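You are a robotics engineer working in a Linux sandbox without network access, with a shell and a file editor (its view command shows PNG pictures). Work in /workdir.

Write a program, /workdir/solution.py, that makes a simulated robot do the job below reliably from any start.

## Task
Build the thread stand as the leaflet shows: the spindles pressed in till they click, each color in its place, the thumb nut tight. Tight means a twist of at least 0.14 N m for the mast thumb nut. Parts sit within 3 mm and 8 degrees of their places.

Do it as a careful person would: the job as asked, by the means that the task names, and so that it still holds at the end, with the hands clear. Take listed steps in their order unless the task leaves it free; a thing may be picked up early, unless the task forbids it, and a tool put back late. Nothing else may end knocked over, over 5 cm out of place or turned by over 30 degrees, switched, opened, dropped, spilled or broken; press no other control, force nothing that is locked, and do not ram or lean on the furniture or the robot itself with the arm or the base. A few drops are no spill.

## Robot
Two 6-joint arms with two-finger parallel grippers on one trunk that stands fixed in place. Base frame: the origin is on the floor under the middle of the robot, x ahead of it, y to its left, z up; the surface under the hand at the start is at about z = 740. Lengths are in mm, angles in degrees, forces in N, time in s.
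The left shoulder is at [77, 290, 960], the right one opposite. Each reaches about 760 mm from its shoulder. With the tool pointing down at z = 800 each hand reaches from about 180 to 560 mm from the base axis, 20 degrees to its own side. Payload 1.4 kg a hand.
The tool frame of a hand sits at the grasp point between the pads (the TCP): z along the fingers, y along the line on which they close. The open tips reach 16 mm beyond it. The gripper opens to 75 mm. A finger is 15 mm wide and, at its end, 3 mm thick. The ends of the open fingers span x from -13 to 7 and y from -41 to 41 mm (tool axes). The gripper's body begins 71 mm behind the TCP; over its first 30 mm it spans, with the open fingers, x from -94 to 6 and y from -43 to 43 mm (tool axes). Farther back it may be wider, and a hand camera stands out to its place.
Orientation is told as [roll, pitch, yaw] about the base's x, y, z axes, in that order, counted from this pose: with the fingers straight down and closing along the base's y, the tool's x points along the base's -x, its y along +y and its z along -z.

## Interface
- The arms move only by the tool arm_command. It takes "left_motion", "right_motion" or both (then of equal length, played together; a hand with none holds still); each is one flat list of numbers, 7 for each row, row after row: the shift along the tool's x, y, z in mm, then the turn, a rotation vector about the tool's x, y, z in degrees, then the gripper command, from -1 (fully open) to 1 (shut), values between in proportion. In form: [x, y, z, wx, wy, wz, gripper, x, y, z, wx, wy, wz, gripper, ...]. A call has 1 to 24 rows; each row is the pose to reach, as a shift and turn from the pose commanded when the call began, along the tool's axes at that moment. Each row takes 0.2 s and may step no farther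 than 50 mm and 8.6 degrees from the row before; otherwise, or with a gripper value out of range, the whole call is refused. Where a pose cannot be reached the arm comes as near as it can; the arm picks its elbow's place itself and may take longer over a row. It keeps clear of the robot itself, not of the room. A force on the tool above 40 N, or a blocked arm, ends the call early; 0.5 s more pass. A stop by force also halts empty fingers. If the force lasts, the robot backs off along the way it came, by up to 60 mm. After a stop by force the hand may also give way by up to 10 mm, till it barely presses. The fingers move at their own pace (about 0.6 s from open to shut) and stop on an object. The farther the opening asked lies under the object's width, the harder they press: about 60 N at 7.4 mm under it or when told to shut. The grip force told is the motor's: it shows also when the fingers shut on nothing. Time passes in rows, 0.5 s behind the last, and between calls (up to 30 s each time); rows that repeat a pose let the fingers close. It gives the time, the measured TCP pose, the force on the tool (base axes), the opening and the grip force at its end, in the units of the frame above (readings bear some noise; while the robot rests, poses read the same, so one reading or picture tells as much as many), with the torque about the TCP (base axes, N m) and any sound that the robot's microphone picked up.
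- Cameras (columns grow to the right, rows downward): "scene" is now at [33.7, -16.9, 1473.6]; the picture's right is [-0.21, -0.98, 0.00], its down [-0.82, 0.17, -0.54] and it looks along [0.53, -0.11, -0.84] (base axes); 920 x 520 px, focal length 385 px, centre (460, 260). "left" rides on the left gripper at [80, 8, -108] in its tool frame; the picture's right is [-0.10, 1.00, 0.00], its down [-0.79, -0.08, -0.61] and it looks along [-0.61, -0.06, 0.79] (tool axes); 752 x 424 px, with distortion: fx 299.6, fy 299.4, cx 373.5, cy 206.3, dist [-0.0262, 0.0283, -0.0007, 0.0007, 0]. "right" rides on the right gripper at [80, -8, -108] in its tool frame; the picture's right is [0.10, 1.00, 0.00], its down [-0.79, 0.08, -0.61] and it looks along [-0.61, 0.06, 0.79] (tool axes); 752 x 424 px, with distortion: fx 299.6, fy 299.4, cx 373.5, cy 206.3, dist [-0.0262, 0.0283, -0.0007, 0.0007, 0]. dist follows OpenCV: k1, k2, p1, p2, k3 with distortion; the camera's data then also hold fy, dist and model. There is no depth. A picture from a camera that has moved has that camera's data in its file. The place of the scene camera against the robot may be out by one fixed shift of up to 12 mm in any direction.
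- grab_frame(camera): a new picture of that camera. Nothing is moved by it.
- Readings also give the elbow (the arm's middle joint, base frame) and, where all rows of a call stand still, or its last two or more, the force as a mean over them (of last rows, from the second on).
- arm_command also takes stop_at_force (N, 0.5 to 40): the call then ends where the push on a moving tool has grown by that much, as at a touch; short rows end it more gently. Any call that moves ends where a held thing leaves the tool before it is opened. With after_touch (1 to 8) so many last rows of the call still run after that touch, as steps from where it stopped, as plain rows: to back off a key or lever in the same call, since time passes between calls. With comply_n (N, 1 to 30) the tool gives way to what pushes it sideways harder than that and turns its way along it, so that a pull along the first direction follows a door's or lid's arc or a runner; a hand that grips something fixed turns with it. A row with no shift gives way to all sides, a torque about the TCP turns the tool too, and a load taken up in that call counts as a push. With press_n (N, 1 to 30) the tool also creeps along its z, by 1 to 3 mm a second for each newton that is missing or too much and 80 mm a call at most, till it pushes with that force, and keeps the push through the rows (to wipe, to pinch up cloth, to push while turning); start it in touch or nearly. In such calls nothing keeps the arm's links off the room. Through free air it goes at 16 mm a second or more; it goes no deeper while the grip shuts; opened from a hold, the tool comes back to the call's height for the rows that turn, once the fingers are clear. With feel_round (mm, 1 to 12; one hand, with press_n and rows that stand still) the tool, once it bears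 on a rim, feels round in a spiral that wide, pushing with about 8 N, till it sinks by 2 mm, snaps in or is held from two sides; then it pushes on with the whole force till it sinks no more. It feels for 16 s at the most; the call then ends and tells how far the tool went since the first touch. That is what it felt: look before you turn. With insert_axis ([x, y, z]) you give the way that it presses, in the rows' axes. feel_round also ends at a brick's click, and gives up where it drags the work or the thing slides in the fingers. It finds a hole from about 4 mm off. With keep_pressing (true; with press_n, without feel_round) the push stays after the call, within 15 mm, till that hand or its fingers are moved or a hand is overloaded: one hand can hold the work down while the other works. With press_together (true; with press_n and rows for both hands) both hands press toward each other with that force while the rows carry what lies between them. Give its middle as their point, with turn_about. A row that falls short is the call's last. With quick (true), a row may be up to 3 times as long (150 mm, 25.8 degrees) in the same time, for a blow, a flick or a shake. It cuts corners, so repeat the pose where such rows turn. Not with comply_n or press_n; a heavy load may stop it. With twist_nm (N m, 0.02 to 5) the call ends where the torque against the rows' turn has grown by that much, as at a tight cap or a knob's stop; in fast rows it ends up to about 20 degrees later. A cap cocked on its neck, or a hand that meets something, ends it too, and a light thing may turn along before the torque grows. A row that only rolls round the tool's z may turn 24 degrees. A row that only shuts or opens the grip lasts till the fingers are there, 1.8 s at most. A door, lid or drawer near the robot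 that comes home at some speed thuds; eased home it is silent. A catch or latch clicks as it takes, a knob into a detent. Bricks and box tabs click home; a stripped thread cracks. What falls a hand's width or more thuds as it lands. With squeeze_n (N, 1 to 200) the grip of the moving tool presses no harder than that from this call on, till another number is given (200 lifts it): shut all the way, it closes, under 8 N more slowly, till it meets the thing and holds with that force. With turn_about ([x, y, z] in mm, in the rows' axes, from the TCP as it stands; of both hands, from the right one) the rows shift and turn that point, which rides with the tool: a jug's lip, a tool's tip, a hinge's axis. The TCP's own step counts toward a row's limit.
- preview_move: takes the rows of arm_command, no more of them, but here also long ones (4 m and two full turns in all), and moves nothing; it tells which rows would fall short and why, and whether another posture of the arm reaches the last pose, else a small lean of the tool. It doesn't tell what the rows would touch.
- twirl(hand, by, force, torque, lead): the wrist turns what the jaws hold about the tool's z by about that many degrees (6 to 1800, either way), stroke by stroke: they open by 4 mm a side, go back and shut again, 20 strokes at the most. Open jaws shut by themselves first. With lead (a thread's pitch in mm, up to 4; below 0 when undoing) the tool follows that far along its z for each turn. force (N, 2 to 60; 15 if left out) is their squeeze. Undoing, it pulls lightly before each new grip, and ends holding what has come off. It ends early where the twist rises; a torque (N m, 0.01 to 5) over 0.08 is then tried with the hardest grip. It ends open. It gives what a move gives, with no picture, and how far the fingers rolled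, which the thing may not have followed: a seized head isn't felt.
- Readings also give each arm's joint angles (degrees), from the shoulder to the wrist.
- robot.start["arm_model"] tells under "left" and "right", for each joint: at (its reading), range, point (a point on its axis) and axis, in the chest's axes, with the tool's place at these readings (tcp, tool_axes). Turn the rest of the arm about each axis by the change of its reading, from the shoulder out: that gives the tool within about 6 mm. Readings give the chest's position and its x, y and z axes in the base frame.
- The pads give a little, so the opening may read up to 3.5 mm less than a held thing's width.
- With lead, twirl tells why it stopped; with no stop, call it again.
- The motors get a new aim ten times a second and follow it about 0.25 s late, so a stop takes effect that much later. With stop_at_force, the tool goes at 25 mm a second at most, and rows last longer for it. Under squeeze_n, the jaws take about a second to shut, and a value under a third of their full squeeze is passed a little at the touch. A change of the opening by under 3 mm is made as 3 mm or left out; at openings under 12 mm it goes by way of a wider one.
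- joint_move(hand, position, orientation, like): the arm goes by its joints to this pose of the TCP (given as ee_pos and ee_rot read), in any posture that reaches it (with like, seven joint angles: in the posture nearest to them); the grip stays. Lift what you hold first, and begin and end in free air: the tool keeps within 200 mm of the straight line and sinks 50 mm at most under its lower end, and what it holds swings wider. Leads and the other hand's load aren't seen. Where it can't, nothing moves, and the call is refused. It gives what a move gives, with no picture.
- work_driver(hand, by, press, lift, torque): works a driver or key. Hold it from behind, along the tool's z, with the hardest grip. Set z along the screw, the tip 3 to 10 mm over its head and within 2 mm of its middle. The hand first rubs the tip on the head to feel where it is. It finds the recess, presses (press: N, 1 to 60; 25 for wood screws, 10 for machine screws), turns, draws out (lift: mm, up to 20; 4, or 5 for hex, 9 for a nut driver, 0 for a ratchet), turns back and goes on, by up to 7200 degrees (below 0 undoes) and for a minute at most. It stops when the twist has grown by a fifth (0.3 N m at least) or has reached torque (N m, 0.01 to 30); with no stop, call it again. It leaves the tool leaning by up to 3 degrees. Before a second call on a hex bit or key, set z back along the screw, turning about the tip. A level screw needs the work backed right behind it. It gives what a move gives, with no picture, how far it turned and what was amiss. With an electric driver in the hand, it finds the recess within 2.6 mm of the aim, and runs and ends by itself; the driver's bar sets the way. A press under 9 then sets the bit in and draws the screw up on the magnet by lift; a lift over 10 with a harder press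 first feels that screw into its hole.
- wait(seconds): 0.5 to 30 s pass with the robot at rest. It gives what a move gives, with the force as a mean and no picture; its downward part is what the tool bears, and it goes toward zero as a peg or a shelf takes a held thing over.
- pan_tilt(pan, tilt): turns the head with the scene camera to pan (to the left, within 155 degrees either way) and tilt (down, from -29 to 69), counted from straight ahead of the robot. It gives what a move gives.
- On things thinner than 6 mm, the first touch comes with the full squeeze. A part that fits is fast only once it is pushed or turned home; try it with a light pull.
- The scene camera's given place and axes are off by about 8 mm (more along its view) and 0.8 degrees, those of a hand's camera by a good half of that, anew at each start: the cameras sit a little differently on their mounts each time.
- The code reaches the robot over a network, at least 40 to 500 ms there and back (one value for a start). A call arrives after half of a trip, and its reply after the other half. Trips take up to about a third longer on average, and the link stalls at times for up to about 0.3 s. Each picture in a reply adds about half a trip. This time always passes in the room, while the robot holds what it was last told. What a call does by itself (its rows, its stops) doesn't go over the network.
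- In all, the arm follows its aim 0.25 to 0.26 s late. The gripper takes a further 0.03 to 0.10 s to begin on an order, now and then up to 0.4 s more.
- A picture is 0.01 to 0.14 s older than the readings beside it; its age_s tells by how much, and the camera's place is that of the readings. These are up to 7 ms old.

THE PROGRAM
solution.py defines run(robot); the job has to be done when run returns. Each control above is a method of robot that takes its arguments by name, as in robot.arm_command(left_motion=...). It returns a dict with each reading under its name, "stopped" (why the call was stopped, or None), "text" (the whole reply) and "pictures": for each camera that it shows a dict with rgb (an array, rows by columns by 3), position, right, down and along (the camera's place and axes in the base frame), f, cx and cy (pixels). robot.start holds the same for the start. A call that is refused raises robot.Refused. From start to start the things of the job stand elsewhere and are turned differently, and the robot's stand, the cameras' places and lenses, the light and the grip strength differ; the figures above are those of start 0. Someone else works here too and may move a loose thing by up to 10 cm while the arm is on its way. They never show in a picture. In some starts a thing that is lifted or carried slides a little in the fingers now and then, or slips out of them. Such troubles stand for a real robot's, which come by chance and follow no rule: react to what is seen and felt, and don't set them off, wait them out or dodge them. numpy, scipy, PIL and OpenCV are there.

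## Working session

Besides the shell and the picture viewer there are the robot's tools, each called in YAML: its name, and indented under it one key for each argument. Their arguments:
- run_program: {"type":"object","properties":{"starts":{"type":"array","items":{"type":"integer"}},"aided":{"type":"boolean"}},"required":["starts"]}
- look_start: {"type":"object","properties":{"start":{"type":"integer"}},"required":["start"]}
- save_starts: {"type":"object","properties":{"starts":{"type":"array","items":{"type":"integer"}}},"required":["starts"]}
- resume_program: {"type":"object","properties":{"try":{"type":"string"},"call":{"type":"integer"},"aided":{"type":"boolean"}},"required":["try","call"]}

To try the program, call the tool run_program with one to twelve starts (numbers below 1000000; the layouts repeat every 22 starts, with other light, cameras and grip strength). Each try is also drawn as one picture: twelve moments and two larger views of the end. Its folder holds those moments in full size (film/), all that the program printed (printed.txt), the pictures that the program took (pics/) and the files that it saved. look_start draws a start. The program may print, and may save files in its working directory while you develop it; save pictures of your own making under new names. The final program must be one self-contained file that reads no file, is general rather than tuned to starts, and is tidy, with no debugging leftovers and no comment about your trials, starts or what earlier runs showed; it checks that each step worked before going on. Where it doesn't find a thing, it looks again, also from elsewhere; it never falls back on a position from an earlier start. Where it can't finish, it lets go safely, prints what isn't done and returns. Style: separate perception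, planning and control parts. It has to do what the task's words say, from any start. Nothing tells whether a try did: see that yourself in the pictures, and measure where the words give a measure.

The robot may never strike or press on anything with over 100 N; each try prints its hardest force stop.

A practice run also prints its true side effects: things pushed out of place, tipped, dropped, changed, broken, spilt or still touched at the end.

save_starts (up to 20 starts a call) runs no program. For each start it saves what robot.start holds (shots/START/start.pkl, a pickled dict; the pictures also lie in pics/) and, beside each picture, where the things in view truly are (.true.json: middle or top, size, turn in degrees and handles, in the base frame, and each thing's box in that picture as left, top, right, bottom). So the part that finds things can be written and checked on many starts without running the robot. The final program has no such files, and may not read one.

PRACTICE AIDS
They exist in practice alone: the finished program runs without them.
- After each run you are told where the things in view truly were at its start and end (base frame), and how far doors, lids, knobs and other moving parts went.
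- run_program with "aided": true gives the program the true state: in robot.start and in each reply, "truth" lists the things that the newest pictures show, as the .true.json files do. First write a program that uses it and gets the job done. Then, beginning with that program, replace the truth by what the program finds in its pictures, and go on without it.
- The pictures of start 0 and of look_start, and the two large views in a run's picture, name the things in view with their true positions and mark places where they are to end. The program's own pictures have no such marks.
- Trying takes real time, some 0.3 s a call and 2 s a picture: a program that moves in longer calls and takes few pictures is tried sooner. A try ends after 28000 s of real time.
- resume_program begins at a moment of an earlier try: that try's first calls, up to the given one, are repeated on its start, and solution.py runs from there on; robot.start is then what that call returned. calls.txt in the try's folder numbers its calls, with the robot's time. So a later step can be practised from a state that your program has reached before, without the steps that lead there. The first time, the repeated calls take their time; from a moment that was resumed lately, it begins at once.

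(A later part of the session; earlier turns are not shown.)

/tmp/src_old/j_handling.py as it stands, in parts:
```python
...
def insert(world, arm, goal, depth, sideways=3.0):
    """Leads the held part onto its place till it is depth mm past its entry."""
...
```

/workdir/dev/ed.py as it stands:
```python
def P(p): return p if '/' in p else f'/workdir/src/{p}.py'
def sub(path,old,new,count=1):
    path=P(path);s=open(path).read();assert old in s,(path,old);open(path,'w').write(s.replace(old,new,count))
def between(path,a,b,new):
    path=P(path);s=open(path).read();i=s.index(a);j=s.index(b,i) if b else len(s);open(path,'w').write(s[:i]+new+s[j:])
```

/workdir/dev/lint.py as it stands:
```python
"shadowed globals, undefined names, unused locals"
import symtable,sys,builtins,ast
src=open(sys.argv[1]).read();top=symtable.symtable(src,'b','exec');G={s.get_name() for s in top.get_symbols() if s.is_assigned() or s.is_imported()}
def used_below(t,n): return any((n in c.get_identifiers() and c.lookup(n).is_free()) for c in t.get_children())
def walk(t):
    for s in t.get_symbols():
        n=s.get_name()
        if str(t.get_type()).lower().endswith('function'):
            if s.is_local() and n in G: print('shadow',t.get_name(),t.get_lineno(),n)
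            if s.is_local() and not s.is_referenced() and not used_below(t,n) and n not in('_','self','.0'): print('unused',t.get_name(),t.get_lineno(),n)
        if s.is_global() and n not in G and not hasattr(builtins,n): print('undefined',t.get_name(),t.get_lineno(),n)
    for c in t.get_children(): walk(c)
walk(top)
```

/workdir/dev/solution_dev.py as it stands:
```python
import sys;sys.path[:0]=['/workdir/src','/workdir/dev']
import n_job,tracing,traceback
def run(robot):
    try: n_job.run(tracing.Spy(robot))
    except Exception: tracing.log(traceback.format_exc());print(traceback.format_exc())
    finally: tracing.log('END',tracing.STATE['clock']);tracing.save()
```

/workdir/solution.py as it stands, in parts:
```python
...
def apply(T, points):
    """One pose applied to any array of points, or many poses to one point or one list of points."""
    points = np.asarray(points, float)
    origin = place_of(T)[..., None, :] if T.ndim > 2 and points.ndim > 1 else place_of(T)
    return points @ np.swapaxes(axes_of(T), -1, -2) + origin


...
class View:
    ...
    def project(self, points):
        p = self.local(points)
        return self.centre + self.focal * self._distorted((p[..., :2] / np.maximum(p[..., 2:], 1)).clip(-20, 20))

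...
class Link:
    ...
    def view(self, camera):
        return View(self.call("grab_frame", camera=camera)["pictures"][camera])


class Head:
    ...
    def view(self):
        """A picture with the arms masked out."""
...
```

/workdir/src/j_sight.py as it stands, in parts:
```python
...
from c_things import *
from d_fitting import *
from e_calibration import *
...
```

```bash
cd /workdir && sed -n 790,802p solution.py; python3 dev/lint.py solution.py | grep undefined; python3 -c "
import solution; print('ok')"
```

```text
def clearest(views, shape, poses):
    """Of poses that are all turned much alike, the one at which the shape's edges lie best on those in the views."""
    T, scores = poses[len(poses) // 2], np.zeros(len(poses))
    for view in views:
        eye = apply(inverse(T), view.eye)
        points, directions = shape.edges(eye, 3 / view.scale(apply(T, shape.middle)))
        shown = ~shape.hides(eye, points)
        pixels, ahead = (view.project(apply(poses, each[shown])).reshape(-1, 2) for each in (points, points + directions))
        free, clear = view.is_free(pixels), np.zeros(len(pixels))
        bins, (u, v) = np.rint(bearing(ahead - pixels) / 22.5 + 4).astype(int) % 8, np.rint(pixels[free]).astype(int).T
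        clear[free] = np.array(view.edge_maps())[bins[free], v, u] - 0.12
        scores += clear.reshape(len(poses), -1).sum(1)
ok
```

```bash
cd /workdir && cat src/n_job.py src/m_fitting_in.py
```

```text
import numpy as np
from m_fitting_in import *
from tracing import trace

# ======================================================================== the job

ATTEMPTS = 7


class DeadEnd(Exception):
    """A trouble that doesn't go away."""


class Job:
    """Builds the stand in the leaflet's order, and keeps a list of what is still to do."""

    def __init__(self, robot):
        self.link, self.world = Link(robot), World()
        self.world.arms = [Arm(self.link, "left"), Arm(self.link, "right")]
        self.to_do = ["bobbin", "mast", "spindles", "cone holders", "cones", "guide bar", "thumb nut"]
        self.awkward = []

    def run(self):
        world = self.world
        colours = self.get_ready()
        self.fit(BOBBIN, [Place(BOBBIN_SEAT)])
        mast, = self.fit(MAST, [Place(MAST_SEAT)])
        spindles = self.fit(SPINDLE, [Place(seat) for seat in SPINDLE_SEATS])
        holders = self.fit(HOLDER, [Place(at(0, 0, COLLAR), spindle) for spindle in spindles])
        self.fit(CONE, [Place(at(0, 0, FLANGE), holder) for holder in holders], colours)
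        bar, = self.fit(BAR, [Place(at(0, 0, MAST_SHOULDER), mast)])
        nut, = (part for part in world.parts if part.kind is NUT)
        self.persist(self.fasten, nut, Place(at(0, 0, BAR_THICKNESS + THREAD_START), bar))
        if abs(world.skew_of(bar) - 1) > 2.2:
            self.persist(centre_bar, world, bar, min(world.skew_of(bar) + 5.5, 1.5))
        self.to_do = [f"check of the {part.name}" for part in self.persist(unseen_parts, world)]
        if self.to_do:
            raise Mishap("not all parts show in their places")

    def get_ready(self):
        """Finds everything. Gives the cones' colours from left to right."""
        world = self.world
        for arm in world.arms:
            arm.jump(parking_reading(arm))
        colours = survey_room(self.link, world)
        loose = [*(Part(CONE, colour=colour) for colour in colours), Part(NUT),
                 *(Part(HOLDER) for _ in range(3)), Part(BOBBIN)]
        world.parts = [Part(MAST, MAST_ON_BEARERS, 1.0), Part(BAR, BAR_ON_BEARERS, 1.0),
                       *(Part(SPINDLE, seat, 1.0) for seat in RACK_SEATS), *loose]
        view = clear_view(world)
        find_stand(world, view)
        spot_parts(world, view)
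        for arm in world.arms:
            self.persist(calibrate, world, arm)
        for part in sorted(world.placed(), key=lambda part: -part.middle[1]):
            if part.doubt > 2 and not self.persist(locate, world, part):
                part.lose()
        for part in loose:
            self.persist(make_sure_of, world, part)
        stand = [(shape, world.base @ T) for shape, T in FINISHED_STAND]
        self.awkward = [part for part in loose if part.kind is not BOBBIN and not stays_handy(world, part, stand)]
        trace("step", self, "ready")
        return colours

    def persist(self, action, *arguments):
        """Does the action, putting things right and trying again till the same trouble has come up too often."""
        troubles = []
        while True:
            try:
                if troubles:
                    self.recover(len(troubles))
                return action(*arguments)
            except (Mishap, ValueError) as mishap:  # a fit or a plan with nothing to go on raises the latter
                trace("mishap", self, mishap)
                print(f"Trouble: {mishap}.")
                troubles.append(str(mishap))
            if troubles.count(troubles[-1]) == ATTEMPTS or len(troubles) == 4 * ATTEMPTS:
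                raise DeadEnd(troubles[-1])

    def recover(self, attempt):
        """Draws the hands back and looks for the stand.

        A held part is put down if it needs a new grip, else at every other attempt.
        """
        world = self.world
        for arm in world.arms:
            withdraw(world, arm)
        find_stand(world, clear_view(world))
        for arm in world.arms:
            if arm.held and (attempt % 2 == 0 or arm.needs_regrip):
                put_aside(world, arm, is_urgent=attempt > 2)

    def fit(self, kind, places, colours=None):
        """Puts a part of the kind at each of the places. Gives the parts."""
        parts = []
        for place, colour in zip(places, colours or [None] * len(places)):
            candidates = [part for part in self.world.parts if part.kind is kind and part.colour == colour
                          and not part.place]
            part = min(candidates, key=lambda part: (part not in self.awkward, part.T is None, -part.whereabouts[1]))
            self.awkward = [other for other in self.awkward if other is not part
                            and not self.persist(self.move_aside, other)]
            self.persist(self.install, part, place)
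            parts.append(part)
            trace("step", self, part.name)
        self.to_do.pop(0)
        return parts

    def move_aside(self, part):
        """Moves a part to a free spot if a hand can get at it. Tells whether it could."""
        world = self.world
        if world.holder_of(part):
            put_aside(world, world.holder_of(part))
            return True
        take_stock(world)
        bring_within_reach(world, part)
        transfer = plan_staging(world, part)
        trace("plan", part, transfer)
        if transfer:
            take(world, part, transfer)
            set_down(world, transfer.arm, transfer.goal)
        return transfer is not None

    def fetch(self, part, place):
        """Gets the part into a hand that can bring it to its place, by way of free spots if need be."""
        world = self.world
        for _ in range(7):
            bring_within_reach(world, part)
            goal, rise = world.pose_of(place), part.kind.entry + HOVER
            transfer = plan_transfer(world, part, goal, rise + 10)
            trace("plan", part, transfer)
            if transfer is None:
                self.make_room(part)
                continue
            if part.has_to_click and transfer.final and stands_in(world, part, place):
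                return take(world, part, transfer, 0.0)
            is_threaded = norm(place_of(part.T - goal)[:2]) < 5
            take(world, part, transfer, max(rise - height_over(goal, part.T), 10) if is_threaded else LIFT)
            if transfer.final:
                return
            set_down(world, transfer.arm, transfer.goal)
        raise Mishap(f"no hand can bring the {part.name} to its place")

    def make_room(self, part):
        """Moves something out of the way of a part that no hand can grip, or else pushes the part into the open."""
        world = self.world
        neighbours = [other for other in world.placed(part) if other.kind.stands and not other.place
                      and norm(other.middle - part.middle) < 120]
        if any(self.move_aside(other)
               for other in sorted(neighbours, key=lambda other: norm(other.middle - part.middle))):
            return
        for bar in world.bars:
            if norm((part.middle - bar.middle)[:2]) < 270:
                return self.reach_under(bar, part)
        push = plan_push(world, part)
        if push is None:
            part.dead_ends.append(part.middle)
            part.lose()
            raise Mishap(f"no hand can get at the {part.name}")
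        shove(world, part, push)

    def clear_away(self, part):
        for _ in range(5):
            if self.move_aside(part):
                return
            self.make_room(part)
        raise Mishap(f"no hand can get at the {part.name}")

    def reach_under(self, bar, part):
        """Takes the bar off the mast for as long as it takes to move the part to a free spot."""
        place = bar.place
        self.world.unseat(bar, 2.0)
        self.to_do.insert(0, bar.name)
        self.persist(self.clear_away, bar)
        self.persist(self.clear_away, part)
        self.fit(BAR, [place])

    def install(self, part, place):
        world = self.world
        if not world.holder_of(part):
            view = take_stock(world, part)
            if is_found_in_place(world, part, place) and not part.has_to_click:
                return world.seat(part, place)
            if part.T is not None and part.level and seems_moved(view, part):
                part.doubt = 12.0
            self.fetch(part, place)
        arm = world.holder_of(part)
        put_in(world, arm, place)
        if not sits_in_place(world, [arm, other_arm(world, arm)], part, place):
            raise Mishap(f"the {part.name} doesn't sit in its place")
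        if part.has_to_click:
            raise Mishap(f"the {part.name} hasn't clicked yet")
        world.seat(part, place)

    def fasten(self, nut, place):
        """Sets the nut on its thread, runs it down, and tightens it on the bar once that stands square."""
        world, bar = self.world, place.host
        if not nut.place:
            self.install(nut, place)
            trace("step", self, "nut on")
        screwing = Screwing(world, nut)
        screwing.approach()
        screwing.run_down(1.0)
        if abs(world.skew_of(bar) - 1) > 1.5:
            screwing.leave()
            centre_bar(world, bar, 1.5)
            screwing.approach()
        trace("step", self, "run down")
        screwing.tighten()
        screwing.leave()

    def finish(self):
        """Puts down what is still held, and takes the hands away."""
        for arm in self.world.arms:
            try:
                withdraw(self.world, arm)
                if arm.held:
                    put_aside(self.world, arm)
                park(self.world, arm)
            except Exception as trouble:
                print(f"The {arm.name} hand couldn't be cleared: {trouble}.")


def run(robot):
    job = Job(robot)
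    try:
        job.run()
        print("The thread stand is built.")
    except Exception as trouble:
        trace("mishap", job, trouble)
        print(f"Stopped: {trouble}. Not done: {', '.join(job.to_do)}.")
    job.finish()
import numpy as np
from l_finding import *
from tracing import trace

# ======================================================================== control: putting the parts together

SNUG, TIGHT = 0.11, 0.2  # N m


def measure_held(world, arm, place, looks, is_posted):
    """Corrects where the held part is over its place, by its hand's camera and up to so many looks of the other's.

    Tells whether it showed from two sides.
    """
    part, helper = arm.held, other_arm(world, arm)
    foot = apply(world.pose_of(place), (part.kind.entry + HOVER + part.shape.bounds[0][2]) * Z)
    sighting, tried = HeldSighting(world, arm), [foot - place_of(arm.tool @ arm.mount)]
    for look in range(looks):
        if look or not is_posted:
            is_moved = post_lookout(world, [helper], foot, subjects=[part, place.host], sights=tried, elevation=35.0,
                                    distance=180.0)
            if look and not is_moved:
                break
        sighting.add_side_view(helper)
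        tried = [*sighting.sights, foot - sighting.views[-1].eye]
        if sighting.doubt < 0.55:
            break
    sighting.conclude()
    check_grip(arm)
    trace("note", "measured", len(sighting.views), len(sighting.sights), round(sighting.doubt, 2))
    if looks > 1 and sighting.doubt > 1.5:
        arm.calibration.loosen(9)
        if not sighting.sights:
            raise Mishap("the stand isn't where it was")
    return sighting.doubt <= 1.5


def line_up(world, arm, place):
    """Sets the held part right over its place. Gives the pose that it is to go down to."""
    part, hover, goal = arm.held, arm.held.kind.entry + HOVER, world.pose_of(place)
    if norm(place_of(part.T - raised(goal, hover))) > 15:
        carry_over(world, arm, goal, hover + 10)
    for attempt in range(4):
        is_sure = measure_held(world, arm, place, 3 if attempt else 1, attempt > 0)
        goal = part.kind.like(world.pose_of(place), part.T)
        miss = difference(raised(goal, hover), part.T)
        trace("line_up", arm, part, miss, "")
        arm.settle(raised(goal, hover))
        if attempt and is_sure and norm(miss[:2]) < 3.5 and norm(miss[3:]) < 2.5:
            break
    return goal


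def holding_at(arm, goal, height):
    """The tool's pose when the held part is so high over the goal."""
    return raised(goal, height) @ inverse(arm.in_hand)


def rubbing(arm, aim, force, radius, rounds):
    """Aims that press the held part down where this aim has it, and lead it round that place."""
    count = 8 * rounds + 1
    outward = np.minimum(np.linspace(0.6, 1, count), np.arange(count)[::-1])[:, None] * heading(45.0 * np.arange(count))
    return arm.loaded(shifted(aim, radius * outward), force * (0.4 * outward - Z))


def tap_in(arm, goal, entry):
    """Lowers the held part onto an opening, in the middle and then round it, till it goes in. Else it lifts it off."""
    kind = arm.held.kind
    if height_over(goal, arm.lead) < entry - 2.5:
        return True
    arm.settle(raised(goal, entry + HOVER))
    spots = [np.zeros(3)] * 3 + list(1.1 * heading(np.arange(5) * 144)) + list(2.2 * heading(30 + np.arange(7) * 154))
    way = (place_of(raised(goal, entry - 1.5)) - place_of(arm.lead)) * (0.7, 0.7, 1)
    touching = nudged(arm.aim, difference(arm.calibration.reading_for(shifted(arm.tool, way)), arm.reading))
    above = arm.aim
    for tap, spot in enumerate(spots):
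        descent = nudged(above, np.outer(eased(norm(place_of(touching - above)) / 3), difference(touching, above)))
        pressing = arm.loaded(touching, -kind.touch * np.outer((0.35, 0.7, 1), Z))
        arm.must_play(np.r_[[above], descent, pressing, rubbing(arm, touching, kind.touch, 1.0, min(tap, 1))])
        trace("bear", arm, goal)
        if height_over(goal, arm.lead) < entry - 2.5:
            return True
        landed = place_of(arm.lead) - place_of(raised(goal, height_over(goal, arm.lead)))
        touching = shifted(touching, 0.8 * (spot - landed))
        above = shifted(touching, 6 * Z)
    arm.glide(holding_at(arm, goal, kind.entry + HOVER), pace=3.0)
    return False


def slide_home(arm, goal):
    """Lowers a part that has entered till it sits. Tells whether it does, by the arm's readings."""
    arm.glide(holding_at(arm, goal, -1.5), pace=6.0)
    trace("slid", arm, goal)
    for firmness in (1.0, 1.5, 2.0, 2.5):
        height = height_over(goal, arm.lead)
        if height < 1.5:
            break
        centre = arm.calibration.reading_for(holding_at(arm, goal, height - 1))
        arm.must_play(rubbing(arm, centre, firmness * arm.held.kind.touch, firmness, 2))
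        trace("rub", arm, goal)
    return height_over(goal, arm.lead) < 3.0 and norm(place_of(arm.lead - goal)[:2]) < 4


def is_well_in(world, arm, place):
    """Whether the cameras show the held part so far in its place that it is safer let go than drawn out."""
    arm.relax()
    measure_held(world, arm, place, 1, True)
    miss = difference(arm.held.T, world.pose_of(place))
    trace("note", "well in?", miss)
    return norm(miss[:2]) < 4 and miss[2] < 0.6 * arm.held.kind.entries[-1]


def is_fast(arm):
    """Whether the held part stays down under a light pull."""
    start, low = arm.aim, arm.lead
    arm.must_play(arm.loaded(arm.reading, np.outer((0.5, 1, 1.5, 2, 2.5, 2.5), Z)))
    rise = height_over(low, arm.lead)
    trace("note", "pulled", rise)
    arm.nudge(difference(start, arm.aim), pace=4.0)
    return rise < 2.5


def click_in(arm, goal):
    """Pushes the held part down its axis, harder each time, till it clicks. Tells whether it went home."""
    shares = np.r_[eased(7), 1, 1, 1, 1 - eased(6)]
    for force in (24, 30, 35):
        if arm.link.has_heard_click:
            return True
        arm.play(arm.loaded(arm.reading, -np.outer(np.maximum(shares * force, 3), axis_of(goal))))
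        trace("pressed", arm, goal)
    return arm.link.has_heard_click or is_fast(arm)


def enter(world, arm, place):
    """Brings the held part into the mouth of its place. Gives the pose that it is to go down to.

    A cone's wide mouth needs no feeling for.
    """
    part = arm.held
    for _ in range(2):
        goal = line_up(world, arm, place)
        world.base_was_touched()
        if part.kind is CONE or all(tap_in(arm, goal, entry) for entry in part.kind.entries):
            return goal
    raise Mishap(f"the {part.name} doesn't go in")


def stands_in(world, part, place):
    """Whether the part is in line with its place, and some way in."""
    miss = difference(part.T, part.kind.like(world.pose_of(place), part.T))
    return norm(miss[:2]) < 5 and miss[2] < part.kind.entry - 2 and norm(miss[3:5]) < 20


def put_in(world, arm, place):
    """Fits the held part to its place and lets go.

    A hand that pressed a spindle from the side would shove the base; it only sets it in, to be taken anew from above.
    """
    part = arm.held
    arm.link.heard.clear()
    was_in = part.has_to_click and stands_in(world, part, place)
    goal = part.kind.like(world.pose_of(place), part.T) if was_in else enter(world, arm, place)
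    if was_in or part.has_to_click and angle_between(axis_of(arm.tool), -Z) < 52:
        world.base_was_touched()
        if not click_in(arm, goal):
            raise Mishap(f"the {part.name} doesn't click")
        part.has_to_click = False
    elif slide_home(arm, goal) or is_well_in(world, arm, place):
        part.has_to_click &= not arm.link.has_heard_click
    else:
        raise Mishap(f"the {part.name} sticks on its way in")
    let_go(arm)
    part.level, part.doubt = False, 12.0


def centre_bar(world, bar, skew):
    """Turns the bar within its play to this skew from the base, by shutting two fingers on one of its wires."""
    goal = pose(turn_about(Z, skew) @ axes_of(world.base), place_of(bar.T))
    plan = plan_pinch(world, bar, goal)
    if plan is None:
        raise Mishap("no hand can get at the guide bar's wires")
    arm, tool = plan
    park(world, other_arm(world, arm))
    arm.open_to(PINCH_OPENING)
    travel(world, arm, backed(tool, BACK_OFF))
    for distance in (20, 0):
        see_stand(world, arm)
        tool = shifted(tool, place_of(bar.T) - place_of(goal))
        goal = pose(axes_of(goal), place_of(bar.T))
        arm.glide(backed(tool, distance), pace=5.0)
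    arm.settle(tool, across=0.8, along=3.0)
    arm.close(20)
    arm.open_to(PINCH_OPENING)
    arm.glide(backed(tool, BACK_OFF), pace=6.0)
    see_stand(world, arm)
    trace("note", "bar", world.skew_of(bar))


class Screwing:
    """Turns the nut on its thread, stroke by stroke."""

    OPENING = 42.0

    def __init__(self, world, nut):
        self.world, self.nut, self.bar = world, nut, nut.place.host
        plan = plan_strokes(world, nut)
        if plan is None:
            raise Mishap("no hand can turn the thumb nut")
        self.arm, self.grip, self.first, self.last = plan
        self.angle = self.halfway = (self.first + self.last) / 2

    def _tools(self, angles):
        return pose(turn_about(Z, angles), place_of(self.nut.T)) @ self.grip.holding

    @property
    def gap(self):
        return height_over(self.bar.T, self.nut.T) - BAR_THICKNESS

    def look(self):
        """Corrects where the nut is; from halfway through a stroke if the bar hides it from here."""
        if see_stand(self.world, self.arm, self.nut):
            self.nut.place.offset = at(0, 0, BAR_THICKNESS + self.gap)
            trace("gap", self)
        elif self.angle != self.halfway:
            angle = self.angle
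            self.swing(self.halfway)
            self.look()
            self.swing(angle)
        else:
            self.world.unseat(self.nut, 12.0)
            raise Mishap("the thumb nut doesn't show on the mast")

    def approach(self):
        """Brings the open fingers round the nut in mid-stroke, where the arm has most room, and turns them back."""
        park(self.world, other_arm(self.world, self.arm))
        self.arm.open_to(self.OPENING)
        travel(self.world, self.arm, backed(self._tools(self.halfway), BACK_OFF))
        for distance in (20, 0):
            self.look()
            self.arm.glide(backed(self._tools(self.halfway), distance), pace=5.0)
        self.swing((self.halfway + self.first) / 2)
        self.look()
        self.swing(self.first)

    def swing(self, angle):
        angles = self.angle + (angle - self.angle) * eased(abs(angle - self.angle) / 6)
        self.arm.must_play(self.arm.calibration.reading_for(self._tools(angles)))
        self.angle = angle

    def leave(self):
        self.swing(self.halfway)
        self.arm.glide(backed(self.arm.tool, BACK_OFF), pace=6.0)

    def stroke(self, squeeze, torque, span):
        """Grips the nut, turns it by span degrees at most and goes back.

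        Gives the angle at which it resisted with the torque; infinity if it didn't.
        """
        arm, start = self.arm, self._tools(self.first)
        arm.settle(start, across=1.5, along=1.5, tries=3)
        angles = self.first + max(self.last - self.first, -span) * eased(13.3)
        aims = arm.calibration.reading_for(self._tools(angles))
        has_resisted = arm.close_and_twist(squeeze, aims, torque)
        trace("stroke", self, squeeze, has_resisted)
        if not self.grip.fits(arm.opening):
            raise Mishap("the fingers missed the thumb nut")
        reached = norm(difference(aims, arm.reading)[:, 3:]).argmin()
        arm.open_to(self.OPENING, aims[reached::-1])
        return self.first - angles[reached] if has_resisted else np.inf

    def run_down(self, gap):
        """Spins the nut with a light grip till it is within gap mm of the bar, or resists."""
        for _ in range(14):
            self.look()
            strokes = int(np.clip((self.gap - gap) / 0.5, 1, 4))
            if self.gap < gap or any(self.stroke(20, SNUG, 120) < 120 for _ in range(strokes)) and self.gap < 1.5:
                return
        raise Mishap("the thumb nut doesn't go down its thread")

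    def tighten(self):
        """Turns the nut home, then on in short strokes till it stands fast against well over the twist asked for."""
        for _ in range(10):
            if self.stroke(20, SNUG, 120) < 120:
                break
            self.look()
        for squeeze in (32, 32, 32, 38, 38, 44, 44, 50, 50, 60):
            self.look()
            if self.stroke(squeeze, TIGHT, 25) < 9:
                return self.look()
        raise Mishap("the thumb nut doesn't get tight")
```

```bash
cd /workdir && python3 - <<'E'
import sys; sys.path.insert(0,'dev')
from ed import *
sub('d_fitting','''        pixels, ahead = (view.project(apply(poses, each[shown])).reshape(-1, 2) for each in (points, points + directions))
''','''        pixels, ahead = (view.project(apply(poses, each[shown])).reshape(-1, 2)
                         for each in (points, points + directions))
''')
E
python3 dev/build.py; cp solution.py dev/built_053.py; cp -r src dev/src_053; cp dev/solution_dev.py solution.py; df -h /workdir | tail -1
```

```text
unused: []
3400 lines; longest 120
/dev/vda        252G   17G   65G  21% /
```

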